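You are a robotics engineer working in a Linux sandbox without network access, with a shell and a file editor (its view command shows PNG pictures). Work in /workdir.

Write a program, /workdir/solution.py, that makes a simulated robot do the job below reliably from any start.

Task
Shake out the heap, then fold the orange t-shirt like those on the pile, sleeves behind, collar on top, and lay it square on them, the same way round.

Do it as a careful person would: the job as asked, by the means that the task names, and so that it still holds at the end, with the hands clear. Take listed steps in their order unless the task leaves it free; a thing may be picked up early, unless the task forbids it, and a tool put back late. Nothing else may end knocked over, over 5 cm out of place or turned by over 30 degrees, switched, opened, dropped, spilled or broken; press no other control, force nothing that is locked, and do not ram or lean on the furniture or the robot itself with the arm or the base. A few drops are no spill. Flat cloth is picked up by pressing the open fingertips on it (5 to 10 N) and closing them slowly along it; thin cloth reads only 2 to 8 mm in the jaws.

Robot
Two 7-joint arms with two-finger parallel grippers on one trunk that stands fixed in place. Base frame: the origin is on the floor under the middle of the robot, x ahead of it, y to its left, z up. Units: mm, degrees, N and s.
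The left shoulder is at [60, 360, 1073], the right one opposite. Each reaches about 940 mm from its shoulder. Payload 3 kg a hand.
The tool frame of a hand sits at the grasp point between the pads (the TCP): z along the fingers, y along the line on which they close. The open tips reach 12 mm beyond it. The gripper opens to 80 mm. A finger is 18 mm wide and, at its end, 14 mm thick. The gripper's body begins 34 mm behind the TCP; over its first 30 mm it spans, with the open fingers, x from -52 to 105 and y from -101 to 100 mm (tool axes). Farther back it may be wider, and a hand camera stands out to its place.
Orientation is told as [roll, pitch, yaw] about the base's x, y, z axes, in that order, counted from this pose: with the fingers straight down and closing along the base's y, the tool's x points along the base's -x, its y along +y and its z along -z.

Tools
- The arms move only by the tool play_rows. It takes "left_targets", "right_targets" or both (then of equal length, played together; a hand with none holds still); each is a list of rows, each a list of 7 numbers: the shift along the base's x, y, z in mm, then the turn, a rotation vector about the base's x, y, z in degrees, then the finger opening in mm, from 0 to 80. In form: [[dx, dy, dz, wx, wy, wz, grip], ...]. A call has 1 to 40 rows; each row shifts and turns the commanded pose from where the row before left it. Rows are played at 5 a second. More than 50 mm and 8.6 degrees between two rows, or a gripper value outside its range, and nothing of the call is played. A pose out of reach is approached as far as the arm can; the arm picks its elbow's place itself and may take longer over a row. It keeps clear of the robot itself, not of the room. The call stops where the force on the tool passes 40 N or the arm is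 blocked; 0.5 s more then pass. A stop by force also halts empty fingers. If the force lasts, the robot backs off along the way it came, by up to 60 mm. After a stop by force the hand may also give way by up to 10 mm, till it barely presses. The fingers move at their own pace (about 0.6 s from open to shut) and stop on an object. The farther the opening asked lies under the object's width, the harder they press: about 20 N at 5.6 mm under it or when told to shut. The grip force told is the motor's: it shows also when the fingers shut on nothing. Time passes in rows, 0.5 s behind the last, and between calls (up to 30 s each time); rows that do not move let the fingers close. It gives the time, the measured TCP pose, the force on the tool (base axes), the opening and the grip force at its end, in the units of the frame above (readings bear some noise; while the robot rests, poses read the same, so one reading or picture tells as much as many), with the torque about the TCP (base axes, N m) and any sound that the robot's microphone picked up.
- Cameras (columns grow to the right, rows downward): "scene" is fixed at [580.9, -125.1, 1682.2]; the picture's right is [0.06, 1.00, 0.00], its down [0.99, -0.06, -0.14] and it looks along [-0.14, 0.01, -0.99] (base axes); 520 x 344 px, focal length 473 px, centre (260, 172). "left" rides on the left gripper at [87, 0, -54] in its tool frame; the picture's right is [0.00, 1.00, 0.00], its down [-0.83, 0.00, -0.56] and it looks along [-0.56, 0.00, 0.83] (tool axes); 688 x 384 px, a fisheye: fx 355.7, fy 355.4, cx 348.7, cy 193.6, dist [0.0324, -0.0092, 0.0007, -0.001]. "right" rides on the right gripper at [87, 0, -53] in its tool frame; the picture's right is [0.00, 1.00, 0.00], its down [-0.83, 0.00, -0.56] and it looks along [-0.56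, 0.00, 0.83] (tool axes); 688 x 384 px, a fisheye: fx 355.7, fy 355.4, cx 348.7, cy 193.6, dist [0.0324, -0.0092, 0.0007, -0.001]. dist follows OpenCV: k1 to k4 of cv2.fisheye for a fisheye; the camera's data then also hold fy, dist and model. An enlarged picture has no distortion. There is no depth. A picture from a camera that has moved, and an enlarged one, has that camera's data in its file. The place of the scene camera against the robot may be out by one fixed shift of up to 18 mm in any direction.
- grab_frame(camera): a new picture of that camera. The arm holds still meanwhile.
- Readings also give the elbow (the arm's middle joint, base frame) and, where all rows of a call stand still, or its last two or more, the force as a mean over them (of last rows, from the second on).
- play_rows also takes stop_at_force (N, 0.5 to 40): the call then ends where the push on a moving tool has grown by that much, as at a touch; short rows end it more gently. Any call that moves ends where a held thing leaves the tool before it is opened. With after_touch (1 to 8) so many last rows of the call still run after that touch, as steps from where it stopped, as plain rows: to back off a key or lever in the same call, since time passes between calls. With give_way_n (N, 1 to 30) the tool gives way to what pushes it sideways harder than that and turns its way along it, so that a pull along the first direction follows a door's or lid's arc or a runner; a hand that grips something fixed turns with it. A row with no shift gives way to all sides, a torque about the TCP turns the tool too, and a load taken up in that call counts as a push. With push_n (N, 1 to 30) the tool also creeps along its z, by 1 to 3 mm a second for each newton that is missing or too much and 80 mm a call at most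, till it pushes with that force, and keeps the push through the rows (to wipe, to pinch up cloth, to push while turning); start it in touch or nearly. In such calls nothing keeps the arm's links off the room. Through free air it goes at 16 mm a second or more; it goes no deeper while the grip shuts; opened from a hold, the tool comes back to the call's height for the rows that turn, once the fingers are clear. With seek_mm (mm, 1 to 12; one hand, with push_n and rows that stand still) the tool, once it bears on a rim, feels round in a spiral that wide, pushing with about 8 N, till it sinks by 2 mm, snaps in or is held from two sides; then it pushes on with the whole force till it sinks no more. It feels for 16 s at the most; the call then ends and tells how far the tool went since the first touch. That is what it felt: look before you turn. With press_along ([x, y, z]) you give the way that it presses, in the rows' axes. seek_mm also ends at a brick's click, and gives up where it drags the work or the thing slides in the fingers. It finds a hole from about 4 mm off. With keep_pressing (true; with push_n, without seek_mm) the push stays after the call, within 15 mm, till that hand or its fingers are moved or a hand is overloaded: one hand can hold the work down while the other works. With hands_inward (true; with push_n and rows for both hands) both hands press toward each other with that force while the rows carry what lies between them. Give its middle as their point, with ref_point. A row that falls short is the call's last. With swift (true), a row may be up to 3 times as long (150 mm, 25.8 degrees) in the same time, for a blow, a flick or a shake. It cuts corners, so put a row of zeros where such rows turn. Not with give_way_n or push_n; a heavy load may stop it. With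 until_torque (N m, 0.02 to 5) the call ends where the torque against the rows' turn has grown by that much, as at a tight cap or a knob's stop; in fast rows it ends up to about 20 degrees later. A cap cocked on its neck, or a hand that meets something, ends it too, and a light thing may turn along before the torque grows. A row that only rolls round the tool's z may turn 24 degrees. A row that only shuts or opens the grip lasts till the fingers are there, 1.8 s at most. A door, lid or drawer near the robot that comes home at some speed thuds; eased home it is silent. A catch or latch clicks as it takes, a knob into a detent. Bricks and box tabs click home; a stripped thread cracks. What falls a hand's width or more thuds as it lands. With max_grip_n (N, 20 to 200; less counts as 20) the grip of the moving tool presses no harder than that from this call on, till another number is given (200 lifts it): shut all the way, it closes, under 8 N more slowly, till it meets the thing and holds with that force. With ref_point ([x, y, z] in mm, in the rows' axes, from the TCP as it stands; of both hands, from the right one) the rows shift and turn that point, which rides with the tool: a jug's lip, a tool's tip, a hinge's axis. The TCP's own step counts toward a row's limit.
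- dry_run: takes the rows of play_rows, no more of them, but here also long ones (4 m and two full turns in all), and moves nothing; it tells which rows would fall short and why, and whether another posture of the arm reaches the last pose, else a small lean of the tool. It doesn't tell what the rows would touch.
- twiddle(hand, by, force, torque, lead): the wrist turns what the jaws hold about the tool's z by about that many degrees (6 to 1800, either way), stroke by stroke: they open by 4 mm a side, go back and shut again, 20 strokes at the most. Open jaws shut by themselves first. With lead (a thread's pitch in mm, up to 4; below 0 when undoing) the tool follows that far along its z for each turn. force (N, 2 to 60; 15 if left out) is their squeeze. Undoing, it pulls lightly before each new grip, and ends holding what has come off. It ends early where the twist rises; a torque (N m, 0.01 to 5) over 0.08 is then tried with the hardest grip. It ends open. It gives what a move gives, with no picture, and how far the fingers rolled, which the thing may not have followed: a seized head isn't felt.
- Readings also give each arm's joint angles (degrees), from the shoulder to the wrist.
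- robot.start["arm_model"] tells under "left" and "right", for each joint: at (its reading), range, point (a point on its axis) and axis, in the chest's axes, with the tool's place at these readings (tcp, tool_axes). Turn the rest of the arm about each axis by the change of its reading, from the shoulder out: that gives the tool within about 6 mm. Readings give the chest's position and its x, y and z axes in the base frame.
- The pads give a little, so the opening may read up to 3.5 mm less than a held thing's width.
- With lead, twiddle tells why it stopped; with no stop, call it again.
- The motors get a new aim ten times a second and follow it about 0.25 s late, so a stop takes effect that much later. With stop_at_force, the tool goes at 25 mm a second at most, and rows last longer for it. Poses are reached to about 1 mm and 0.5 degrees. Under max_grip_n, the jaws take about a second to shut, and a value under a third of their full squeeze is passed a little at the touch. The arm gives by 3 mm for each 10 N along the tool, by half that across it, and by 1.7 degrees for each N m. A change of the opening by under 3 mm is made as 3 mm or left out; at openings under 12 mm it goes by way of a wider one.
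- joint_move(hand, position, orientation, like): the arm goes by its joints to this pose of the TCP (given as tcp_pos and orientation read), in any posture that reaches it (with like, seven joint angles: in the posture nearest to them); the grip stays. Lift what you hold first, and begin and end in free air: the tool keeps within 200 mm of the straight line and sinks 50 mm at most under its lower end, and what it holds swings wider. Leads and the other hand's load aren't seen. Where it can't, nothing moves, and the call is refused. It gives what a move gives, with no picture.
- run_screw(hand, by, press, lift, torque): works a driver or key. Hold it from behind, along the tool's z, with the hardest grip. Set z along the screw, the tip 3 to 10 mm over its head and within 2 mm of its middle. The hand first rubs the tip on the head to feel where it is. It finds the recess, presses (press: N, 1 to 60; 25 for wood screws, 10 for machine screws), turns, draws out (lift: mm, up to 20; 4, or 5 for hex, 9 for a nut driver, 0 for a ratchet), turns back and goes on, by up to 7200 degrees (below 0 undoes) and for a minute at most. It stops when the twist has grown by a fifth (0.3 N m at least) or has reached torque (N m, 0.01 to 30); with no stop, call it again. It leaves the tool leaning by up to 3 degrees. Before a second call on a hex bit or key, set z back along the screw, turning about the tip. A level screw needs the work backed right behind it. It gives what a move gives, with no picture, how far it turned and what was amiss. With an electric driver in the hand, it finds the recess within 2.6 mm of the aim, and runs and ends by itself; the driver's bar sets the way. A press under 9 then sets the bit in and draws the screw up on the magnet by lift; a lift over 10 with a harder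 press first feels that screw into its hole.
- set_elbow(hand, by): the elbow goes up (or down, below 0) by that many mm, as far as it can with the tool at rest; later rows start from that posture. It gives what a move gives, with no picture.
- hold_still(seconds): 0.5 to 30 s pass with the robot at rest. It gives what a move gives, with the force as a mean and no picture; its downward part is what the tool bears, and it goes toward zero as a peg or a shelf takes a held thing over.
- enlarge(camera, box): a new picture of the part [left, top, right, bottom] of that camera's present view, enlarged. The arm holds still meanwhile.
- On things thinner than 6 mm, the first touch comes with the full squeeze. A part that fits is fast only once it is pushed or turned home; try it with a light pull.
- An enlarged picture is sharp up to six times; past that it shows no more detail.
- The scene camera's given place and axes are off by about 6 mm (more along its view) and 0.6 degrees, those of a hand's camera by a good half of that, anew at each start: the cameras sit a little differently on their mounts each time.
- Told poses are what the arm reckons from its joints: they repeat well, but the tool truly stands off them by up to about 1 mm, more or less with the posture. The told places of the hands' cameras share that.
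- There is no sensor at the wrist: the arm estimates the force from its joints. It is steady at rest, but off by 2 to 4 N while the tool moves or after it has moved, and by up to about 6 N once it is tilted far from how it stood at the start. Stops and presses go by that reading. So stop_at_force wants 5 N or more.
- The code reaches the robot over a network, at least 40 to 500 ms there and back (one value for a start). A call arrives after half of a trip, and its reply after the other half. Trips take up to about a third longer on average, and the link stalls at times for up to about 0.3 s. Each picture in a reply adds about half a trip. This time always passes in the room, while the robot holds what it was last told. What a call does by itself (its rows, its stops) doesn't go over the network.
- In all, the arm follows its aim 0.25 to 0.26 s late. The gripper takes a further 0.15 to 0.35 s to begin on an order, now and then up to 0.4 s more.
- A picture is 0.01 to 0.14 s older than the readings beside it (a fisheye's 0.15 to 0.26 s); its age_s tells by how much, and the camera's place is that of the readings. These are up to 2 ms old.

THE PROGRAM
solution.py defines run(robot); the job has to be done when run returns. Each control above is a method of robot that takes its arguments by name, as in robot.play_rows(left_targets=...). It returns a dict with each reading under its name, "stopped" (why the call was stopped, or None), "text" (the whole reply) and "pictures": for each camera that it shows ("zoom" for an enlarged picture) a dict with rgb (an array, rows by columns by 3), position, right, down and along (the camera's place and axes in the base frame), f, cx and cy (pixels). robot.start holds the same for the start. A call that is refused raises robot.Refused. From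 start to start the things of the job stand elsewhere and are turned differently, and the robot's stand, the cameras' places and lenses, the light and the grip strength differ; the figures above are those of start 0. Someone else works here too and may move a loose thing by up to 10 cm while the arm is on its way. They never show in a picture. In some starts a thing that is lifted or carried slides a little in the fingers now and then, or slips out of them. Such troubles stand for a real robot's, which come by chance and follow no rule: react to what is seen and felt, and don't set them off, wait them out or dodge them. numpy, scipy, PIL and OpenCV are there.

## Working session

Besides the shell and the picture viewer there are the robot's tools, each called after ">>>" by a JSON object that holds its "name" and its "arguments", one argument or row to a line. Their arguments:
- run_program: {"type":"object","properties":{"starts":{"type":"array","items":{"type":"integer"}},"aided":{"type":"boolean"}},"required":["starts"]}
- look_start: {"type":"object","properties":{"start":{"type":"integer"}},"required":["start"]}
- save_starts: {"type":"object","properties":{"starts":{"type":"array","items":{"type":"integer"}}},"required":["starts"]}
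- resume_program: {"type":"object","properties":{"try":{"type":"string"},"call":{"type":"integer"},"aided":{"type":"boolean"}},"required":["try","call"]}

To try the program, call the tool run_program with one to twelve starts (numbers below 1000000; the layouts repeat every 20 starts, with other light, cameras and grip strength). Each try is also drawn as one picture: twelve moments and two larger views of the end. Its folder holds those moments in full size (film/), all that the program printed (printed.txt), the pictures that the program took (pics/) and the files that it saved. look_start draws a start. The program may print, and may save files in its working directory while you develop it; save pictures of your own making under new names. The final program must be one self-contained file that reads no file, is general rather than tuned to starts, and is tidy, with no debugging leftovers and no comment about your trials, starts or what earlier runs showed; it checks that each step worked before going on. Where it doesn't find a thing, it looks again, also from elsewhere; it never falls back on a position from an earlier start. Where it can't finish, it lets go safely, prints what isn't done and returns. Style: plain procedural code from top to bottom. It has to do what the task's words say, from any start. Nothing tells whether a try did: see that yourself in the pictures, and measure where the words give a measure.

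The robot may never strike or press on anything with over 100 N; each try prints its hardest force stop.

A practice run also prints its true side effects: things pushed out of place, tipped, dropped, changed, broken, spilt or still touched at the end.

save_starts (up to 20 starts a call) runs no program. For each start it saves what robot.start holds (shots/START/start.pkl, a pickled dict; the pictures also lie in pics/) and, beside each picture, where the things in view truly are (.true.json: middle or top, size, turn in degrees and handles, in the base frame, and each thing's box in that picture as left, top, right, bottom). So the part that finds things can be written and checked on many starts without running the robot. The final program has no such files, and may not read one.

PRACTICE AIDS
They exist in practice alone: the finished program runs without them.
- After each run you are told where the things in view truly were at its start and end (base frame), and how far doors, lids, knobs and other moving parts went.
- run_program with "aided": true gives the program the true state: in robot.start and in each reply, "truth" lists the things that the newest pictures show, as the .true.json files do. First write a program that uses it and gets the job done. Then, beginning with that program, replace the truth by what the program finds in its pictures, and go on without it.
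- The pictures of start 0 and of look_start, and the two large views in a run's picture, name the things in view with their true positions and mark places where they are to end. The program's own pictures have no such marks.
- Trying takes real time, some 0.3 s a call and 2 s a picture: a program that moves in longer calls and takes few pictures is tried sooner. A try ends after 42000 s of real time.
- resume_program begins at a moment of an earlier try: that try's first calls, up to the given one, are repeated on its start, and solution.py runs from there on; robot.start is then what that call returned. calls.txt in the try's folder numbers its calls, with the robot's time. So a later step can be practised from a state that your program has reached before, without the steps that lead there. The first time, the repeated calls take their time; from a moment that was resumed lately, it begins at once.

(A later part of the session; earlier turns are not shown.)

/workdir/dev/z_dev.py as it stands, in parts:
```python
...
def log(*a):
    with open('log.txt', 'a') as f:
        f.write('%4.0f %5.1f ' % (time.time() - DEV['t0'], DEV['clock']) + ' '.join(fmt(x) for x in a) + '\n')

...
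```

```bash
cd /workdir; cat dev/d_steps.py; cat dev/z_dev.py; cat dev/e7.py
```

```text
# ---------------------------------------------------------------- shaking out

WIDTH = 182.0
HEM_CORNER, SHOULDER, SLEEVE_TIP, PRINT = vec(160, 0), vec(128, 392), vec(253, 314), vec(0, 272)
RIDGE = 18.0


def tip_toward(mask, score, radius=50):
    """The point of the mask that scores highest, and the way into the cloth from it."""
    points = places(mask)
    tip = points[np.argsort(score(points))[-4:]].mean(0)
    return tip, unit(points[np.linalg.norm(points - tip, axis=1) < radius].mean(0) - tip)


def trail_out():
    """Lifts the shirt by the right hand, shakes it and draws it out on the table, lowest point first."""
    start, end = vec(470, 190), vec(770, -425)
    glide({'right': at('right', spot_of('right'), 250)}, {'right': at('right', start, 570, yaw=0.0)})
    shake(['right'])
    glide({'right': at('right', end, 45), 'left': viewpoint('left')})
    check_hold(['right'])


def chord_swing(direction=90):
    return wrap(direction - bearing(spot_of('left') - spot_of('right')))


def shake_out():
    """Takes the shirt by two opposite ends, shakes it and lays it down."""
    mask = look(20)
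    middle = places(mask).mean(0)
    tip, inward = tip_toward(mask, lambda points: np.linalg.norm(points - middle, axis=1))
    for enough in (445, 425, 400, 380):
        pinch({'right': (tip, inward)}, meanwhile={'left': parked('left')})
        trail_out()
        tip, inward = tip_toward(outline_from('left', 8), lambda points: np.linalg.norm(points - spot_of('right'), axis=1))
        length = np.linalg.norm(tip - spot_of('right'))
        log('rope', length)
        if length > enough:
            break
        let_go(['right'])
    else:
        raise Setback('the shirt does not hang out to its full length')
    pinch({'left': (tip, inward)}, swing=-25)
    span = np.linalg.norm(spot_of('left') - spot_of('right')) + 10
    yaws = {name: yaw_of(name) + chord_swing() for name in hands}

    def pair(x, height, slack=0.0):
        return {name: at(name, (x, SIDE[name] * (span - slack) / 2 - 20), height, yaw=yaws[name]) for name in hands}

    glide({name: at(name, spot_of(name), 150) for name in hands}, pair(700, 420))
    shake(hands)
    glide(pair(850, 370), pair(850, 330), pair(470, 30), pair(440, 10, 8))
    check_hold(hands)
    let_go(hands)


def lies_free(lie, point):
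    """Whether no distant part of the shirt lies on or under this point of it."""
    normal = heading(lie[3])
    beyond = point @ normal - lie[4]
    twin = point - 2 * beyond * normal
    return abs(beyond) < 45 or cv2.pointPolygonTest(OUTLINE.astype(np.float32), tuple(map(float, twin)), True) < -15


def front_is_up(mask, lie):
    """Whether the part of the shirt that is not folded over lies front up, going by the print."""
    inner = cv2.erode(mask.astype(np.uint8), np.ones((9, 9), np.uint8)) > 0
    near = np.linalg.norm(places(inner & rig['pale']) - on_table(lie, PRINT), axis=1) < 75
    log('print cells', near.sum())
    return (near.sum() > 6) != (PRINT @ heading(lie[3]) > lie[4])


def end_of(mask, middle, outward, within=400):
    offsets = places(mask) - middle
    ahead = (offsets @ outward)[np.abs(offsets @ across(outward)) < 4]
    return middle + outward * ahead[ahead < within].max(initial=0)


def side_grasps(mask, lie, side):
    """Grasps for the hem's corner and the shoulder on one side, set on the outline as it is seen."""
    expected = on_table(lie, HEM_CORNER * (side, 1))
    outward = unit(expected - on_table(lie, vec(120 * side, 40)))
    hem = tip_toward(mask, lambda points: (points - expected) @ outward - 0.4 * np.linalg.norm(points - expected, axis=1), 40)
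    expected = on_table(lie, SHOULDER * (side, 1))
    outward = unit(expected - on_table(lie, SHOULDER * (side, 1) - (0, 20)))
    edge = end_of(mask, expected - 60 * outward, outward, 100)
    shoulder = edge if np.linalg.norm(edge - expected) < 35 or (edge - expected) @ outward < 0 else expected, -outward
    shoulder_hand = 'left' if shoulder[0][1] > hem[0][1] else 'right'
    return {OTHER[shoulder_hand]: hem, shoulder_hand: shoulder}, shoulder_hand


def lay_flat(mask, lie, side):
    """Hangs the shirt from one side, shakes it and lays it down front up."""
    grasps, shoulder_hand = side_grasps(mask, lie, side)
    way = side * SIDE[shoulder_hand] * (1 if front_is_up(mask, lie) else -1)
    pinch(grasps, swing=wrap(90 - bearing(grasps['left'][0] - grasps['right'][0])), inset=23.0)
    span = np.linalg.norm(spot_of('left') - spot_of('right'))
    swing, drop, half = chord_swing(), SHOULDER[0] + SLEEVE_TIP[0] - RIDGE, np.clip(span + DEV['taut'], 345, 390) / 2
    log('way', way, 'sense', SIDE[shoulder_hand], 'swing', swing, 'span', span)
    yaws = {name: yaw_of(name) + swing for name in hands}
    middle = (spot_of('left') + spot_of('right')) / 2

    def pair(x, height):
        return {name: at(name, (x, SIDE[name] * half - 35), height, yaw=yaws[name]) for name in hands}

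    first, last = (375, 845) if way > 0 else (890, 440)
    glide({name: at(name, middle + SIDE[name] * span / 2 * heading(90 - swing / 2), 220, yaw=yaws[name] - swing / 2) for name in hands},
          pair(630 - way * 130, drop + 70))
    shake(hands)
    glide(pair(first, drop + 40), pair(last - way * 60, 45), pair(last, 14))
    check_hold(hands)
    let_go(hands)


def fold_line(mask, lie, side):
    """Where one side's fold meets the shoulder and the hem, and how unsure that is: under 1 if that side lies flat."""
    whole, apart = match_part(mask, lie, side, (-70, 290, -40, 470))
    top, top_apart = match_part(mask, whole, side, (-70, 170, 350, 470))
    hem, hem_apart = match_part(mask, whole, side, (50, 200, -40, 130))
    ends = on_table(top, vec(DEV['line'] * side, 412)), on_table(hem, vec(DEV['line'] * side, 0))
    doubts = [apart / 11, top_apart / 2.8, hem_apart / 3.3, (412 - np.linalg.norm(ends[0] - ends[1])) / 38, abs(top[2] - hem[2]) / 15]
    log('line', side, np.round(doubts, 2))
    return ends, max(doubts)


# ---------------------------------------------------------------- folding

def box_of(mask, along):
    """Middle, lengthwise direction (the one nearer to along), length and width of the mask's box."""
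    points = places(mask).astype(np.float32)
    turn = wrap(cv2.minAreaRect(points)[2], 90, bearing(along))
    axes = np.array([heading(turn), across(heading(turn))])
    low, high = np.percentile(points @ axes.T, [0.3, 99.7], axis=0)
    return (low + high) / 2 @ axes, axes[0], *(high - low + 3)


def leaning(waypoint, lean):
    return waypoint[0] + (0, 0, 0, 0, *lean), waypoint[1]


def fold_sides(ends, side):
    """Hangs the shirt from the line between the ends and lays it down with both sides underneath."""
    collar = unit(ends[0] - ends[1])
    collar_hand = 'left' if collar[1] > 0 else 'right'
    sense = SIDE[collar_hand]
    goal = heading(sense * 60)
    pinch({collar_hand: (ends[0], -collar), OTHER[collar_hand]: (ends[1], collar)}, swing=wrap(bearing(goal) - bearing(collar)), inset=24.0)
    swing = chord_swing(bearing(sense * goal))
    half = max(np.linalg.norm(spot_of('left') - spot_of('right')) + 6, 412 - sum(hand['depth'] for hand in hands.values())) / 2
    yaws = {name: yaw_of(name) + swing for name in hands}
    forward = side * across(goal)
    edge = vec(635 - 15 * forward[0], -45) - 10 * goal - WIDTH / 2 * forward

    def pair(ahead, height, lean=0.0):
        return {name: leaning(at(name, edge + ahead * forward + SIDE[name] * sense * half * goal, height, yaw=yaws[name]), lean * forward) for name in hands}

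    flap = SLEEVE_TIP[0] - WIDTH / 2
    top = WIDTH - RIDGE + 10
    first = DEV['back'] - DEV['slope'] * (flap + 10)
    glide({name: at(name, spot_of(name) + 60 * side * across(collar), 200) for name in hands}, pair(first, top + flap + 60))
    shake(hands)
    glide(pair(first, top + flap + 10), pair(DEV['back'], top), step=36)
    peek('turn2', ['scene'])
    glide(pair(175, top), pair(25, 26, DEV['lean']), pair(0, 14, DEV['lean']), step=36)
    check_hold(hands)
    let_go(hands, 30.0)
    return goal


def drape(ends, yaws, collar, length, base, lean):
    """Lays what hangs from the hands down behind them, so that they end at these spots."""
    def stop(back, height, lean=0.0):
        return {name: leaning(at(name, ends[name] + back * collar, base + height, yaw=yaws[name]), lean * collar) for name in ends}

    glide(stop(1.06 * length, length + 40))
    play({name: [[0] * 7] * 4 for name in ends})
    peek('hang3', ['left'])
    glide(stop(1.06 * length, length - 10), stop(25, 30, lean), stop(0, 18, lean), step=30)
    check_hold(ends)


def fold_in_half(mask, collar, place, goal, peel):
    """Lifts the strip by the middle of both its edges and lays it down double, collar on top."""
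    middle, collar, length, width = box_of(mask, collar)
    crease = middle + (DEV['crease'] - length / 2) * collar
    outward = {name: SIDE[name] * across(collar) for name in hands}
    grasps = {name: (end_of(mask, crease, outward[name]), -outward[name]) for name in hands}
    yaws = {name: bearing(collar) - SIDE[name] * 90 for name in hands}
    for hand in hands.values():
        hand['nod'] = 7.0
    glide({name: at(name, grasps[name][0] + 90 * outward[name], 200, yaws[name], 44.0) for name in hands})
    pinch(grasps, yaws=yaws, inset=20.0)
    half = np.linalg.norm(spot_of('left') - spot_of('right')) / 2 + 2
    crease = (spot_of('left') + spot_of('right')) / 2 + peel * collar
    swing = wrap(bearing(goal) - bearing(collar))
    glide(*[{name: at(name, crease + SIDE[name] * half * heading(bearing(collar) + 90 + share * swing), 200 + 70 * min(3 * share, 1), yaws[name] + share * swing)
             for name in hands} for share in (0, 0.33, 0.67, 1)], step=35)
    ends = {name: place - 100 * goal + SIDE[name] * half * across(goal) for name in hands}
    drape(ends, {name: yaws[name] + swing for name in hands}, goal, 213, 0, 0)
    for hand in hands.values():
        hand['nod'] = 0.0


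def part_hands():
    apart = unit(spot_of('left') - spot_of('right')) * 110
    glide({name: at(name, spot_of(name) + SIDE[name] * apart, 220) for name in hands})

# ---------------------------------------------------------------- dev
import pickle, time, traceback
DEV = {'n': 0, 't0': time.time(), 'truth': {}, 'clock': 0}
STARTS = {0: [627, 122, 1006], 1: [618, 158, 1015], 2: [581, 116, 1105], 3: [679, 44, 1062], 4: [407, 55, 1051], 5: [478, 78, 1003], 6: [664, 152, 1054], 7: [561, 141, 1084], 8: [522, 151, 1047], 9: [581, 108, 1013], 10: [534, 130, 1033], 11: [478, 81, 1011], 12: [526, 98, 1112], 13: [678, 135, 1110], 14: [629, 152, 1067], 15: [407, 56, 1072], 16: [536, 118, 1042], 17: [596, 154, 1105], 18: [630, 117, 1096], 19: [538, 139, 1008]}

def fmt(x):
    if isinstance(x, (np.ndarray, list, tuple)):
        return '[' + ','.join(fmt(y) for y in x) + ']'
    if isinstance(x, (float, np.floating)):
        return '%.3f' % x if 0 < abs(x) < 1 else ('%.1f' % x if abs(x) < 100 else '%.0f' % x)
    return str(x)

def log(*a):
    with open('log.txt', 'a') as f:
        f.write('%4.0f %5.1f ' % (time.time() - DEV['t0'], DEV['clock']) + ' '.join(fmt(x) for x in a) + '\n')

_note = note
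def note(reply):
    _note(reply)
    DEV['clock'] = reply.get('clock', DEV['clock'])
    for t in reply.get('truth') or []:
        DEV['truth'][t['name'][:5] + ('_top' if t['name'].startswith('folded') and t['centre'][2] > 765 else '')] = t
    return reply

_play = play
def play(rows, **options):
    import sys
    f = sys._getframe(1); who = []
    while f and len(who) < 3 and f.f_code.co_name != 'run':
        who.append(f.f_code.co_name); f = f.f_back
    want = {n: hands[n]['pose'][:3] + np.sum(np.array(rows[n], float)[:, :3], 0) for n in rows}
    try:
        r = _play(rows, **options)
    except Setback as e:
        log('   STOP', '<'.join(who), str(e), *[(n[0], hands[n]['pose'][:3]) for n in rows]); raise
    if max(np.linalg.norm(want[n] - hands[n]['pose'][:3]) for n in rows) > 30: log('TEXT', r['text'][:420].replace('\n', ' '))
    DEV['calls'] = DEV.get('calls', 0) + 1
    log('   ', '<'.join(who), *['%s %s miss %.0f gap %.1f F %s J %s' % (n[0].upper(), fmt(hands[n]['pose'][:3]), np.linalg.norm(want[n] - hands[n]['pose'][:3]), hands[n]['gap'], fmt(np.round(r[n + '_wrist_force']).astype(int)), fmt(np.round(r[n + '_joint angles']).astype(int))) for n in rows])
    return r

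def save(p, tag):
    DEV['n'] += 1
    pickle.dump((p, dict(DEV['truth'])), open('%02d_%s.pkl' % (DEV['n'], tag), 'wb'))
    t = DEV['truth'].get('small', {})
    log('pic', DEV['n'], tag, *[t.get(k) for k in ('own_corners', 'neck', 'lies_open', 'top_z')])

_picture_from = picture_from
def picture_from(name):
    p = _picture_from(name)
    save(p, DEV.get('tag', 'look'))
    return p

def peek(tag, cams=('scene',)):
    for c in cams:
        save(note(rig['robot'].grab_frame(camera=c))['pictures'][c], tag + '_' + c)

def stage(tag):
    DEV['tag'] = tag
    log('STAGE', tag)

def begin(robot):
    rig['robot'] = robot
    rig['table'] = 738.0
    note(robot.start)
    for name, hand in hands.items():
        hand['grip'] = 0.0 if hand['gap'] < 13 else min(80.0, hand['gap'])
    p = np.array(robot.start['left_tcp_pos'])
    DEV['v'] = min(STARTS, key=lambda k: np.linalg.norm(p - STARTS[k]))

def view_pile():
    glide({'left': (vec(640, 420, 1150, 0, -34, 0), 80.0), 'right': parked('right')}, step=SWIFT)
    rig['robot'].hold_still(seconds=0.5)
    picture_from('left')
    P = DEV['truth']['folde_top']
    log('pile', P['centre'], P['yaw'] + 90)
    return vec(*P['centre'][:2]), heading(P['yaw'] + 90)

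TOW, SKEW = 190.0, 148.0

def tow_path(pile, way, radius):
    """(point, direction) along which the trailing point is to go."""
    last = bearing(way) + SKEW
    end = pile + 118 * heading(last) - TOW * heading(last)
    centre = end - 25 * heading(last) + radius * heading(last + 90)
    start = vec(np.clip(centre[0] + radius, 680, 765), pile[1] - 440)
    first = bearing(centre - start) - np.degrees(np.arcsin(radius / np.linalg.norm(centre - start)))
    arc = [(centre + radius * heading(a - 90), a) for a in np.linspace(first, last, int(abs(last - first) / 9) + 2)]
    return [(start + t * (arc[0][0] - start), first) for t in np.linspace(0, 1, 8)[:-1]] + arc + [(end, last)]

def tow(path, pile, way, lift):
    out = heading(path[0][1] - SKEW - 90)
    play({'right': [[*(out * side), up, 0, 0, 0, 30] for side, up in ((0, 0), (3, 10), (15, 25), (35, 25), (40, 25))]})
    glide({'right': at('right', spot_of('right') + (-40, -140), 220)}, {'right': (vec(520, -10, 1180, 70, 0, 5), 80.0)})
    rig['robot'].hold_still(seconds=0.5)
    stage('tow'); picture_from('right')
    stops = []
    for k, (g, a) in enumerate(path):
        h = g + TOW * heading(a)
        off = np.abs((h - pile) @ np.array([way, across(way)]).T) - (115, 100)
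        near = 1 - np.clip((np.linalg.norm(np.maximum(off, 0)) - 30) / 90, 0, 1) if k < 7 else 1
        stops.append({'left': at('left', h, 18 + lift + 44 * near - (lift if k == len(path) - 1 else 0), yaw_of('left') + a - path[0][1])})
    mid = (7 + len(stops)) // 2
    for part in (stops[:8], stops[8:mid + 1], stops[mid + 1:]):
        if part:
            glide(*part, step=30)
            picture_from('right')
    check_hold(['left'])
    let_go(['left'], 30.0)

def run(robot):
    begin(robot)
    v = DEV['v']
    slope, back = ((1.0, 215), (1.5, 245), (1.2, 235), (1.5, 270))[v % 4]
    DEV.update(close=8.7, slope=slope, back=back, lean=(0, 14)[v // 4 % 2], line=(86, 91)[v // 2 % 2], crease=207, peel=(0, 0, 120)[v % 3], taut=(10, 20)[v // 3 % 2])
    radius, lift = (40, 90)[v // 6 % 2], (10, 30)[v // 2 % 2]
    log('variant', v, radius, lift, *[k + '=' + str(DEV[k]) for k in ('slope', 'back', 'lean', 'line', 'peel', 'taut')])
    try:
        stage('pile')
        pile, way = view_pile()
        fresh, lays = True, 0
        while True:
            if DEV['clock'] > (140 if fresh else 195): raise Setback('out of time')
            try:
                if fresh:
                    stage('heap')
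                    shake_out()
                    lays = 0
                stage('spread')
                mask = look()
                lie, misfit = fit_lie(mask, lies_around(mask))
                sides = [s for s in (1, -1) if lies_free(lie, vec(145 * s, 15)) and lies_free(lie, vec(128 * s, 368))]
                log('lie', lie, misfit, sides)
                if lays and misfit < 0.24 and front_is_up(mask, lie):
                    (ends, doubt), side = min([(fold_line(mask, lie, s), s) for s in (1, -1)], key=lambda found: found[0][1])
                    if doubt < (1 if DEV['clock'] < 150 else 1.5):
                        break
                ends = {s: (on_table(lie, HEM_CORNER * (s, 1)), on_table(lie, SHOULDER * (s, 1))) for s in sides}
                sides = [s for s in sides if np.linalg.norm(ends[s][0] - ends[s][1]) > 285]
                fresh = misfit > 0.24 or not sides
                if fresh:
                    continue
                if lays and len(sides) == 2:
                    side = min(sides, key=lambda s: fold_line(mask, lie, s)[1])
                else:
                    side = max(sides, key=lambda s: abs((ends[s][0] - ends[s][1])[1]) + np.linalg.norm(ends[s][0] - ends[s][1]))
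                stage('side')
                lay_flat(mask, lie, side)
                lays += 1
            except Setback as e:
                log('SETBACK', str(e))
                let_go(hands)
                fresh = DEV['tag'] == 'heap' or 'room' in str(e)
        stage('sides')
        collar = fold_sides(ends, side)
        stage('strip')
        mask = look(12)
        middle, collar, length, width = box_of(mask, collar)
        log('strip', middle, bearing(collar), length, width, 'fill', mask.sum() * 4 / length / width)
        stage('half')
        path = tow_path(pile, way, radius)
        goal = heading(path[0][1] - SKEW)
        fold_in_half(mask, collar, path[0][0] + (TOW - 118) * heading(path[0][1]), goal, DEV['peel'])
        tow(path, pile, way, lift)
        stage('placed')
        view_pile()
        t = DEV['truth']['small']
        log('result', *[str(k) + '=' + fmt(t[k]) for k in t if k in ('centre', 'corners', 'top_z')])
        glide({'left': (vec(450, 250, 1000, 35, 8, 6), 80.0)}, step=SWIFT)
        picture_from('left')
        print('done', v)
    except Exception as e:
        log('END', traceback.format_exc()[-600:])
        print('gave up', v, DEV.get('tag'), str(e)[:80])
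        try:
            let_go(hands); stage('end'); look()
        except Exception as e:
            log('END2', str(e))
```

```bash
cd /workdir; ls runs | sed 's/_start.*//' | sort | uniq -c | tr '\n' ' '; echo; cat dev/sl.py; for s in 0 1 2 3 4 5 6 7 8 9 10 11; do echo "== $s"; grep -E "PINCH|rope|STAGE|SETBACK" runs/012_start$s/log.txt | awk '{ $1=""; print }' | sed 's/STAGE //; s/PINCH //' | cut -c1-44 | tr '\n' '|' | cut -c1-1300; echo; done
```

```text
      1 002       1 003       4 004       1 005      12 006       1 007       1 008      12 009      12 010      12 011      12 012 
"""short log: python3 dev/sl.py run [starts...]"""
import sys,re,glob
run=sys.argv[1]
ks=sys.argv[2:] or sorted((d.split('start')[1] for d in glob.glob(f'/workdir/runs/{run}_start*')),key=int)
for k in ks:
    out=[]
    for l in open(f'/workdir/runs/{run}_start{k}/log.txt'):
        m=re.match(r'\s*(\d+)\s+([\d.]+) (.*)',l)
        if not m: continue
        t=m.group(3)
        if t.startswith('   '):
            miss=[float(x) for x in re.findall(r'miss (\d+)',t)]
            if 'STOP' in t: out.append(t.strip()[:110])
            elif 'glide' in t and max(miss)>8: out.append('MISS %s %s'%(t.split()[0][:40],miss))
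            continue
        if t.startswith(('pic ','STAGE','ends','hem ','span','END','origin')): continue
        out.append(('%d:'%float(m.group(2)) if not t.startswith('PINCH') else '')+t.replace('PINCH ','P ').replace('across','ac').replace('heap ','').replace('.0,',',')[:130])
    print('==',k,' | '.join(out))
== 0
 0.0 pile| 1.8 heap| 16.4 heap 22.0 44.0 7 [r,4.0]| 30.1 rope 278| 44.5 heap 22.0 44.0 7 [r,2.3]| 57.8 rope 483| 66.4 heap 22.0 44.0 7 [l,3.1]| 80.5 spread| 83.1 side| 96.8 side 23.0 44.0 7 [l,3.2] [r,3.4]| 112.6 spread| 116.4 sides| 127.9 sides 24.0 44.0 7 [r,0.0] [l,0.0]| 140.8 sides 28.0 44.0 11 [r,0.0] [l,2.3]| 154.9 sides 36.0 64.0 9 [r,3.4]| 171.0 strip| 174.2 half| 195.1 half 20.0 44.0 7 [l,5.4] [r,3.2]| 217.2 tow| 232.7 placed|

== 1
 0.0 pile| 1.8 heap| 15.8 heap 22.0 44.0 7 [r,7.7]| 27.9 rope 389| 46.2 heap 22.0 44.0 7 [r,2.3]| 58.6 rope 466| 68.2 heap 22.0 44.0 7 [l,1.6]| 80.5 spread| 83.4 side| 95.5 side 23.0 44.0 7 [r,2.1] [l,0.0]| 103.5 side 27.0 44.0 11 [l,3.0]| 116.9 spread| 120.7 side| 142.2 side 23.0 44.0 7 [r,6.9] [l,3.4]| 155.4 spread| 158.5 sides| 174.3 sides 24.0 44.0 7 [l,0.0] [r,0.0]| 191.1 sides 28.0 44.0 11 [l,0.0] [r,0.0]| 198.5 sides 36.0 64.0 9 [l,0.0] [r,0.0]| 201.7 end|

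== 2
 0.0 pile| 1.9 heap| 16.2 heap 22.0 44.0 7 [r,7.3]| 28.6 rope 196| 40.1 heap 22.0 44.0 7 [r,0.0]| 52.7 heap 26.0 44.0 11 [r,2.9]| 66.1 rope 444| 74.8 heap 22.0 44.0 7 [l,5.2]| 89.5 spread| 92.1 heap| 112.2 heap 22.0 44.0 7 [r,3.6]| 123.9 rope 426| 136.7 heap 22.0 44.0 7 [r,0.0]| 148.5 heap 26.0 44.0 11 [r,0.0]| 160.7 heap 34.0 64.0 9 [r,3.8]| 173.6 rope 451| 183.2 heap 22.0 44.0 7 [l,2.9]| 196.0 spread| 198.4 side| 215.5 side 23.0 44.0 7 [r,3.1] [l,3.6]| 230.4 end|

== 3
 0.0 pile| 1.9 heap| 14.0 heap 22.0 44.0 7 [r,6.6]| 24.4 rope 298| 38.9 heap 22.0 44.0 7 [r,7.3]| 50.0 rope 385| 62.9 heap 22.0 44.0 7 [r,3.6]| 75.2 rope 468| 87.4 heap 22.0 44.0 7 [l,0.0]| 93.6 heap 26.0 44.0 11 [l,2.6]| 104.8 spread| 107.0 heap| 127.2 heap 22.0 44.0 7 [r,4.3]| 138.6 rope 477| 156.7 heap 22.0 44.0 7 [l,4.3]| 170.2 spread| 173.4 side| 185.3 side 23.0 44.0 7 [r,4.6] [l,0.0]| 192.1 side 27.0 44.0 11 [l,2.6]| 205.6 end|

== 4
 0.0 pile| 2.1 heap| 16.6 heap 22.0 44.0 7 [r,3.2]| 29.7 rope 403| 41.5 heap 22.0 44.0 7 [r,3.5]| 53.6 rope 419| 64.8 heap 22.0 44.0 7 [r,1.9]| 76.0 rope 399| 86.3 heap 22.0 44.0 7 [r,4.2]| 97.8 rope 347| 101.4 SETBACK the shirt does not hang out t| 103.9 heap| 117.4 heap 22.0 44.0 7 [r,3.8]| 130.1 rope 399| 147.2 heap 22.0 44.0 7 [r,8.3]| 160.2 rope 369| 177.8 heap 22.0 44.0 7 [r,8.2]| 190.6 rope 374| 208.4 heap 22.0 44.0 7 [r,4.6]| 219.3 rope 383| 233.1 heap 22.0 44.0 7 [l,3.4]| 247.5 spread| 255.0 end|

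== 5
 0.0 pile| 2.2 heap| 16.6 heap 22.0 44.0 7 [r,2.2]| 28.8 rope 475| 38.0 heap 22.0 44.0 7 [l,2.2]| 52.5 spread| 55.5 side| 75.8 side 23.0 44.0 7 [l,1.9] [r,1.6]| 88.2 spread| 91.0 side| 107.7 side 23.0 44.0 7 [l,3.0] [r,2.7]| 119.6 spread| 122.6 sides| 134.5 sides 24.0 44.0 7 [r,0.0] [l,0.0]| 153.3 end|

== 6
 0.0 pile| 1.6 heap| 13.8 heap 22.0 44.0 7 [r,3.9]| 25.0 rope 407| 36.8 heap 22.0 44.0 7 [r,2.3]| 48.5 rope 490| 56.3 heap 22.0 44.0 7 [l,3.6]| 68.7 spread| 71.1 side| 86.5 side 23.0 44.0 7 [r,3.2] [l,3.0]| 99.2 spread| 102.8 side| 117.8 side 23.0 44.0 7 [r,7.2] [l,0.0]| 124.5 side 27.0 44.0 11 [l,2.3]| 136.4 spread| 138.8 side| 154.0 side 23.0 44.0 7 [r,0.0] [l,2.3]| 165.5 side 27.0 44.0 11 [r,2.3]| 179.1 spread| 181.6 sides| 197.7 sides 24.0 44.0 7 [l,3.2] [r,3.5]| 210.4 strip| 213.6 half| 231.5 half 20.0 44.0 7 [l,4.9] [r,3.6]| 245.6 tow| 260.6 placed|

== 7
 0.0 pile| 2.0 heap| 17.0 heap 22.0 44.0 7 [r,3.0]| 29.7 rope 418| 42.4 heap 22.0 44.0 7 [r,1.9]| 54.2 rope 437| 63.5 heap 22.0 44.0 7 [l,3.0]| 75.8 spread| 78.5 heap| 98.2 heap 22.0 44.0 7 [r,4.6]| 110.5 rope 433| 124.5 heap 22.0 44.0 7 [r,2.3]| 137.7 rope 449| 147.5 heap 22.0 44.0 7 [l,3.0]| 160.9 spread| 163.5 side| 184.5 side 23.0 44.0 7 [r,2.7] [l,0.0]| 197.9 side 27.0 44.0 11 [l,0.0]| 206.6 side 35.0 64.0 9 [l,3.8]| 222.2 end|

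== 8
 0.0 pile| 1.9 heap| 15.2 heap 22.0 44.0 7 [r,2.2]| 28.1 rope 462| 35.8 heap 22.0 44.0 7 [l,2.5]| 48.4 spread| 50.9 side| 62.4 side 23.0 44.0 7 [l,3.1] [r,3.1]| 74.1 spread| 77.0 sides| 95.6 sides 24.0 44.0 7 [r,2.0] [l,0.0]| 107.1 sides 28.0 44.0 11 [l,0.0]| 120.1 sides 36.0 64.0 9 [l,2.8]| 134.2 strip| 137.0 half| 152.2 half 20.0 44.0 7 [l,2.2] [r,3.4]| 165.1 end|

== 9
 0.0 pile| 1.9 heap| 14.4 heap 22.0 44.0 7 [r,8.1]| 24.6 rope 392| 41.3 heap 22.0 44.0 7 [r,4.6]| 52.4 rope 379| 72.9 heap 22.0 44.0 7 [r,4.3]| 84.6 rope 383| 94.7 heap 22.0 44.0 7 [r,5.0]| 105.3 rope 400| 118.5 heap 22.0 44.0 7 [l,6.7]| 130.6 spread| 133.0 heap| 146.6 heap 22.0 44.0 7 [r,4.1]| 157.8 rope 413| 168.9 heap 22.0 44.0 7 [r,5.2]| 180.1 rope 420| 191.4 heap 22.0 44.0 7 [r,3.6]| 204.6 rope 457| 212.1 heap 22.0 44.0 7 [l,3.0]| 224.8 spread| 227.3 side| 238.8 side 23.0 44.0 7 [r,2.9] [l,3.6]| 253.9 end|

== 10
 0.0 pile| 1.9 heap| 16.8 heap 22.0 44.0 7 [r,5.2]| 30.4 rope 386| 48.8 heap 22.0 44.0 7 [r,3.8]| 60.8 rope 429| 70.4 heap 22.0 44.0 7 [l,2.0]| 84.8 spread| 88.0 side| 107.7 side 23.0 44.0 7 [l,2.0] [r,0.0]| 115.2 side 27.0 44.0 11 [r,0.0]| 127.9 side 35.0 64.0 9 [r,3.8]| 143.1 spread| 146.9 side| 163.7 side 23.0 44.0 7 [l,2.6] [r,2.3]| 177.2 spread| 180.1 sides| 196.7 sides 24.0 44.0 7 [r,0.0] [l,2.9]| 209.5 sides 28.0 44.0 11 [r,2.0]| 226.4 strip| 229.8 half| 250.1 half 20.0 44.0 7 [l,3.2] [r,2.3]| 266.7 tow| 284.1 placed|

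== 11
 0.0 pile| 1.9 heap| 19.6 heap 22.0 44.0 7 [r,2.2]| 31.3 rope 465| 39.0 heap 22.0 44.0 7 [l,0.0]| 51.6 heap 26.0 44.0 11 [l,0.0]| 63.6 heap 34.0 64.0 9 [l,4.5]| 76.1 spread| 78.8 heap| 90.6 heap 22.0 44.0 7 [r,6.1]| 100.2 rope 225| 110.1 heap 22.0 44.0 7 [r,2.7]| 121.6 rope 446| 128.9 heap 22.0 44.0 7 [l,3.1]| 142.4 spread| 148.6 end|
```

```bash
cd /workdir; cat dev/e3.py; grep -n "turn=" dev/e*.py dev/old*/*.py | head -20; which gcc g++ clang cc; python3 -c "import mujoco" ; python3 -c "import numba"
```

```text
YC = -50.0

def pinch2(pts, yaws, mode, gap=44):
    w = {}
    for h in pts:
        far = np.hypot(pts[h][0] - 60, pts[h][1] - SIDE[h] * 360)
        R = ori(0, 0, yaws[h])
        if far > 750:
            az = np.degrees(np.arctan2(pts[h][1] - SIDE[h] * 360, pts[h][0] - 60))
            R = ori(0, -min(35, (far - 750) * 0.35 + 5), az)
        w[h] = [([*pts[h], 850], R, gap), ([*pts[h], TABLE + 24], R, gap)]
    path(**w, tag='to pinch')
    shut = [[0, 0, 0, 0, 0, 0, float(g)] for g in np.linspace(gap, 0, 6)[1:]] + [[0] * 7] * 2
    if mode == 'push':
        return play({h: [[0, 0, 0, 0, 0, 0, gap]] + shut for h in pts}, 'pinch push', push_n=7)
    r = play({h: [[0, 0, TABLE + 16 - S[h][0][2], 0, 0, 0, gap]] for h in pts}, 'press')
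    return play({h: shut for h in pts}, 'pinch pos')

def hang_pose(h):
    return [560, -30, 1450], ori(0, -75, -SIDE[h] * 70)

def watch_pose(o):
    return [470, -30 + SIDE[o] * 280, 990], ori(0, -80, -SIDE[o] * 80), 70

def catch(h):
    o = OTHER[h]
    s = SIDE[o]
    play({h: [[0, 0, -70, 0, 0, 0, 0], [0, 0, 70, 0, 0, 0, 0]] * 2 + [[0] * 7] * 6}, 'shake', swift=True)
    snap(o, 'hangA')
    T = truth()
    k = int(np.argmin(T[:4, 2]))
    R = ori(0, -80, -s * 80)
    path(**{o: [(T[k] + [0, 0, 20] - 160 * R[:, 2], R, 60)]}, tag='pre')
    snap(o, 'hangB')
    T = truth()
    path(**{o: [(T[k] + [0, 0, 22] + 2 * R[:, 2], R, 60)]}, tag='in', step=35)
    play({o: [[0] * 7]}, 'shut')
    snap(o, 'held')
    W = np.linalg.norm(S[h][0] - S[o][0])
    print('caught', k, W)
    return k, W

def both(x, W, z, pitch=0, g=None):
    return {h: ([x, YC + SIDE[h] * W / 2, z], ori(0, pitch, 0), g) for h in SIDE}

def go(*ws, **kw):
    return path(left=[w['left'] for w in ws], right=[w['right'] for w in ws], **kw)

def lay(W, hang, mode):
    top = TABLE + hang + 15
    go(both(600, W, top + 60, -10), tag='spread')
    snap('scene', 'spread')
    rows = [[50, 0, 40, 0, 0, 0, 0], [-50, 0, -40, 0, 0, 0, 0]] * 2 + [[0] * 7]
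    play({h: rows for h in SIDE}, 'shake', swift=True)
    if mode == 'toward':
        go(both(830, W, top, -30), both(450, W, 790, 0), both(435, W - 10, 768, 0), tag='lay toward', step=50)
    elif mode == 'away':
        go(both(430, W, top, 0), both(800, W, 790, -25), both(815, W - 10, 768, -25), tag='lay away', step=50)
    else:
        go(both(500, W, top + 30, -10), both(500, W, top + 30, -10), tag='back')
        dz = 790 - top - 30
        rows = [[140, 0, 0, 0, 0, 0, 0], [140, 0, 0, 0, 0, 0, 0], [0] * 7] + [[-100, 0, dz / 3 * f, 0, 0, 0, 0] for f in (1.0, 1.0, 0.7)] + [[-30, 0, dz * 0.1, 0, 0, 0, 0], [-15, 0, -22, 0, 0, 0, 0]]
        rows = [r if np.linalg.norm(r[:3]) < 149 else [*(np.array(r[:3]) * 149 / np.linalg.norm(r[:3])), 0, 0, 0, 0] for r in rows]
        play({h: [list(map(float, r)) for r in rows] for h in SIDE}, 'fling', swift=True)
        go(both(435, W - 10, 768, 0), tag='settle')
    play({h: [[0, 0, 0, 0, 0, 0, 45]] for h in SIDE}, 'let go')
    path(left=[(S['left'][0] + [0, 0, 90], None), ([560, 250, 1200], ori(-25, 10, 0), 80)], right=[(S['right'][0] + [0, 0, 90], None), ([520, -80, 1290], ori(0, 20, 0), 80)], tag='look', step=50)
    snap('right', 'top')
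    snap('right', 'topzoom', [170, 30, 530, 300])
    snap('left', 'top')

def run(robot):
    begin(robot)
    v = layout(robot)
    mode = ('toward', 'away', 'fling')[v % 3]
    pmode = ('push', 'pos')[v % 2]
    print('variant', v, mode, pmode)
    T = truth()
    h = 'right'
    o = 'left'
    path(left=[watch_pose('left')], tag='side')
    if v >= 8:
        path(right=[([*T[5, :2], 900], ori(), 50), ([*T[5, :2], 815], ori(), 50)], tag='to top')
        play({h: [[0] * 7]}, 'shut')
    else:
        d = T[5, :2] - T[2, :2]; d /= np.linalg.norm(d)
        pinch2({h: T[2, :2] + 18 * d}, {h: wrap(np.degrees(np.arctan2(d[1], d[0])), 10)}, 'push')
    path(right=[(S[h][0] + [0, 0, 120], None), hang_pose(h)], tag='lift', step=50)
    k, W = catch(h)
    if v >= 8:
        play({h: [[0, 0, 0, 0, 0, 0, 70]]}, 'let go')
        path(right=[(S[h][0] + [-40, -200, 0], None), ([520, -330, 1200], ori(0, -80, 75)), watch_pose('right')], left=[(S['left'][0] + [0, 0, 30], None), ([560, -30, 1230], ori(0, -80, -75)), hang_pose('left')], tag='swap', step=50)
        k, W = catch('left')
        h, o = o, h
    path(**{h: [([580, YC + SIDE[h] * W * 0.36, 1180 + W * 0.3], ori(0, -55, -SIDE[h] * 50))], o: [([580, YC + SIDE[o] * W * 0.36, 1180 - W * 0.3], ori(0, -55, -SIDE[o] * 50))]}, tag='half')
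    lay(W, 300, mode)
    for it in range(2):
        T = truth()
        ends = [int(np.argmin(np.linalg.norm(T[:4, :2] - [435 if mode != 'away' else 815, YC + s * W / 2], axis=1))) for s in (1, -1)]
        print('ends', ends)
        if sorted(ends) == [0, 1]:
            break
        pair = [0, 1] if sorted(ends) == [2, 3] else [2, 3]
        pair.sort(key=lambda k: -T[k, 1])
        pts, yaws = {}, {}
        for hh, k in zip(('left', 'right'), pair):
            d = T[5, :2] - T[k, :2]; d /= np.linalg.norm(d)
            pts[hh] = T[k, :2] + 24 * d
            e = T[pair[0], :2] - T[pair[1], :2]
            yaws[hh] = wrap(np.degrees(np.arctan2(e[1], e[0])) - 90 + (90 if v % 4 < 2 else 0), -SIDE[hh] * 60 if v % 4 < 2 else 0)
        path(left=[([pts['left'][0] * 0.5 + 280, max(pts['left'][1], 120), 1000], ori(0, 0, yaws['left'] / 2))], right=[([pts['right'][0] * 0.5 + 280, min(pts['right'][1], -220), 1000], ori(0, 0, yaws['right'] / 2))], tag='via', step=50)
        pinch2(pts, yaws, pmode)
        path(**{hh: [(S[hh][0] + [0, 0, 100], None)] for hh in SIDE}, tag='up')
        snap('right', 'held')
        W = 255 if pair[0] < 2 else 440
        lay(W, 390 if pair[0] < 2 else 310, mode)
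dev/e6.py:11:    pinch({'left': (tip, inward)}, swing=swing, inset=inset, turn=turn, meanwhile={'right': parked('right')})which: no gcc in (/usr/local/sbin:/usr/local/bin:/usr/sbin:/usr/bin:/sbin:/bin)
which: no g++ in (/usr/local/sbin:/usr/local/bin:/usr/sbin:/usr/bin:/sbin:/bin)
which: no clang in (/usr/local/sbin:/usr/local/bin:/usr/sbin:/usr/bin:/sbin:/bin)
which: no cc in (/usr/local/sbin:/usr/local/bin:/usr/sbin:/usr/bin:/sbin:/bin)
Traceback (most recent call last):
  File "<string>", line 1, in <module>
    import numba
ModuleNotFoundError: No module named 'numba'
```

```bash
cd /workdir; grep -B6 -A1 "PINCH sides" runs/012_start1/log.txt | cut -c1-220 | head -40; python3 - <<'E'
import re,glob
rows=[]
for f in sorted(glob.glob('runs/01[012]_start*/log.txt')):
    L=open(f).read().split('\n')
    for i,l in enumerate(L):
        if 'PINCH' in l:
            m=re.search(r'PINCH (\w+) ([\d.]+) ([\d.]+) (\d+)',l)
            if not m: continue
            res=dict(re.findall(r'\[([lr]),([\d.]+)\]',l))
            # the push call is 2 lines before
            pl=L[i-2]; 
            t1=float(L[i-2].split()[1]); t0=float(L[i-3].split()[1])
            for h,x,y,z,F in re.findall(r'([LR]) \[([-\d.]+),([-\d.]+),([-\d.]+)\] miss \d+ gap [\d.]+ F (\[[^\]]*\])',pl):
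                rows.append((m.group(1),float(m.group(3)),int(m.group(4)),float(z),float(res.get(h.lower(),-1)),F,t1-t0))
import collections
for tag in ('sides','side','heap','half'):
    for ok in (0,1):
        zs=[(r[3]) for r in rows if r[0]==tag and (r[4]>0.8)==ok]
        print(tag,ok,len(zs),sorted(zs)[::max(1,len(zs)//14)])
print([ (r[1],r[2],r[3],r[4],r[5],round(r[6],1)) for r in rows if r[0]=='sides'])
E
```

```text
2702 158.5 line -1 [1.2,1.4,0.410,-0.100,1.7]
2702 158.5 STAGE sides
2708 163.4     glide<pinch_once<pinch L [604,137,865] miss 1 gap 43.9 F [-1,-1,2] J [-23,35,47,117,-36,44,-52] R [552,-222,864] miss 2 gap 43.6 F [1,0,-1] J [-121,-19,138,134,24,33,-83]
2714 164.8     glide<pinch_once<pinch L [604,136,765] miss 1 gap 43.9 F [-1,0,2] J [-16,45,37,114,-46,36,-46] R [554,-222,765] miss 0 gap 43.6 F [2,-1,-1] J [-126,-36,147,130,46,27,-98]
2865 173.1     pinch_once<pinch<fold_sides L [604,136,755] miss 11 gap 0.0 F [-2,0,7] J [-15,47,36,113,-47,35,-45] R [554,-222,755] miss 10 gap 0.0 F [0,-2,7] J [-127,-37,148,129,47,26,-99]
2884 174.3     pinch_once<pinch<fold_sides L [604,136,770] miss 3 gap 0.0 F [-1,0,1] J [-16,45,37,114,-46,36,-46] R [553,-222,769] miss 4 gap 0.0 F [1,0,-1] J [-122,-36,143,129,48,28,-100]
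2884 174.3 PINCH sides 24.0 44.0 7 [l,0.0] [r,0.0]
2886 174.3 pic 16 pinch_left [[453,-216,753],[626,-255,753],[765,72.0,747],[561,104,750]] [537,184,742] 0.750 765
2888 174.3 pic 17 pinch_right [[453,-216,753],[626,-255,753],[765,72.0,747],[561,104,750]] [537,184,742] 0.750 765
2890 176.3     pinch<fold_sides L [604,136,785] miss 1 gap 43.8 F [-1,-1,0] J [-17,43,38,115,-44,37,-47] R [554,-222,785] miss 1 gap 43.6 F [2,-1,-1] J [-120,-34,141,130,46,30,-98]
2900 177.6     glide<pinch_once<pinch L [603,132,765] miss 0 gap 43.8 F [-1,0,0] J [-15,45,36,114,-46,36,-46] R [554,-218,765] miss 0 gap 43.6 F [0,-1,0] J [-122,-37,144,129,49,28,-100]
3079 189.8     pinch_once<pinch<fold_sides L [604,132,754] miss 11 gap 0.0 F [-2,-1,11] J [-14,46,35,113,-47,35,-45] R [554,-218,755] miss 10 gap 0.0 F [-1,0,12] J [-123,-39,145,128,51,28,-102]
3098 191.1     pinch_once<pinch<fold_sides L [603,132,768] miss 5 gap 0.0 F [-1,0,1] J [-15,45,36,114,-46,36,-46] R [554,-218,768] miss 5 gap 0.0 F [1,0,1] J [-122,-37,143,129,49,29,-100]
3098 191.1 PINCH sides 28.0 44.0 11 [l,0.0] [r,0.0]
3100 191.1 pic 18 pinch_left [[455,-216,753],[628,-255,752],[766,72.0,747],[563,103,750]] [540,184,742] 0.750 765
3102 191.1 pic 19 pinch_right [[455,-216,753],[628,-255,752],[766,72.0,747],[563,103,750]] [540,184,742] 0.750 765
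3105 193.2     pinch<fold_sides L [602,133,783] miss 1 gap 64.2 F [0,-1,1] J [-16,43,38,115,-44,37,-47] R [554,-218,783] miss 1 gap 64.0 F [2,0,-2] J [-120,-35,141,130,47,30,-99]
3110 194.2     glide<pinch_once<pinch L [603,123,765] miss 2 gap 64.2 F [-1,-1,2] J [-14,46,36,113,-45,36,-45] R [555,-211,765] miss 1 gap 64.0 F [0,0,0] J [-121,-38,143,128,50,29,-99]
3145 197.3     pinch_once<pinch<fold_sides L [602,124,755] miss 10 gap 0.0 F [-2,0,4] J [-13,47,35,113,-46,35,-45] R [556,-211,755] miss 10 gap 0.0 F [-2,-2,12] J [-122,-40,144,127,51,28,-100]
3161 198.5     pinch_once<pinch<fold_sides L [602,124,771] miss 1 gap 0.0 F [-1,-1,1] J [-14,45,37,114,-45,36,-46] R [555,-211,768] miss 5 gap 0.0 F [1,0,0] J [-120,-38,142,128,50,30,-99]
3161 198.5 PINCH sides 36.0 64.0 9 [l,0.0] [r,0.0]
3163 198.5 pic 20 pinch_left [[455,-216,753],[629,-255,752],[766,72.0,747],[563,103,750]] [540,184,742] 0.750 765
sides 0 14 [753.0, 754.0, 754.0, 754.0, 754.0, 755.0, 755.0, 755.0, 755.0, 755.0, 755.0, 755.0, 755.0, 755.0]
sides 1 12 [753.0, 754.0, 755.0, 755.0, 755.0, 755.0, 755.0, 755.0, 755.0, 755.0, 755.0, 756.0]
side 0 14 [754.0, 754.0, 754.0, 754.0, 755.0, 755.0, 755.0, 755.0, 755.0, 755.0, 756.0, 756.0, 756.0, 756.0]
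side 1 91 [752.0, 754.0, 754.0, 754.0, 755.0, 755.0, 755.0, 755.0, 755.0, 755.0, 755.0, 755.0, 756.0, 756.0, 756.0, 758.0]
heap 0 7 [754.0, 754.0, 755.0, 755.0, 755.0, 755.0, 755.0]
heap 1 97 [753.0, 754.0, 754.0, 754.0, 755.0, 755.0, 755.0, 755.0, 755.0, 756.0, 756.0, 756.0, 757.0, 758.0, 760.0, 762.0, 767.0]
half 0 0 []
half 1 11 [754.0, 756.0, 756.0, 756.0, 756.0, 756.0, 756.0, 757.0, 757.0, 759.0, 760.0]
[(44.0, 7, 755.0, 2.0, '[-4,2,7]', 4.0), (44.0, 7, 756.0, 5.6, '[0,0,7]', 4.0), (44.0, 7, 755.0, 3.8, '[-2,-1,7]', 9.2), (44.0, 7, 755.0, 5.9, '[4,0,7]', 9.2), (44.0, 7, 755.0, 0.0, '[0,0,1]', 2.9), (44.0, 7, 755.0, 0.0, '[-2,2,5]', 2.9), (44.0, 11, 753.0, 0.0, '[-3,0,10]', 8.0), (44.0, 11, 755.0, 2.3, '[-2,0,11]', 8.0), (64.0, 9, 753.0, 3.4, '[-2,-2,10]', 9.0), (44.0, 7, 755.0, 0.0, '[-2,0,7]', 8.3), (44.0, 7, 755.0, 0.0, '[0,-2,7]', 8.3), (44.0, 11, 754.0, 0.0, '[-2,-1,11]', 12.2), (44.0, 11, 755.0, 0.0, '[-1,0,12]', 12.2), (64.0, 9, 755.0, 0.0, '[-2,0,4]', 3.1), (64.0, 9, 755.0, 0.0, '[-2,-2,12]', 3.1), (44.0, 7, 754.0, 0.0, '[1,0,7]', 8.7), (44.0, 7, 755.0, 2.9, '[0,-1,7]', 8.7), (44.0, 11, 754.0, 2.0, '[0,-1,11]', 8.0), (44.0, 7, 755.0, 0.0, '[0,-1,7]', 3.5), (44.0, 7, 754.0, 0.0, '[-1,2,8]', 3.5), (44.0, 7, 755.0, 3.2, '[0,-3,7]', 8.0), (44.0, 7, 755.0, 3.5, '[1,-1,7]', 8.0), (44.0, 7, 755.0, 2.0, '[-1,0,6]', 11.1), (44.0, 7, 755.0, 0.0, '[0,0,6]', 11.1), (44.0, 11, 754.0, 0.0, '[-2,0,11]', 7.8), (64.0, 9, 755.0, 2.8, '[-1,-1,8]', 9.5)]
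```

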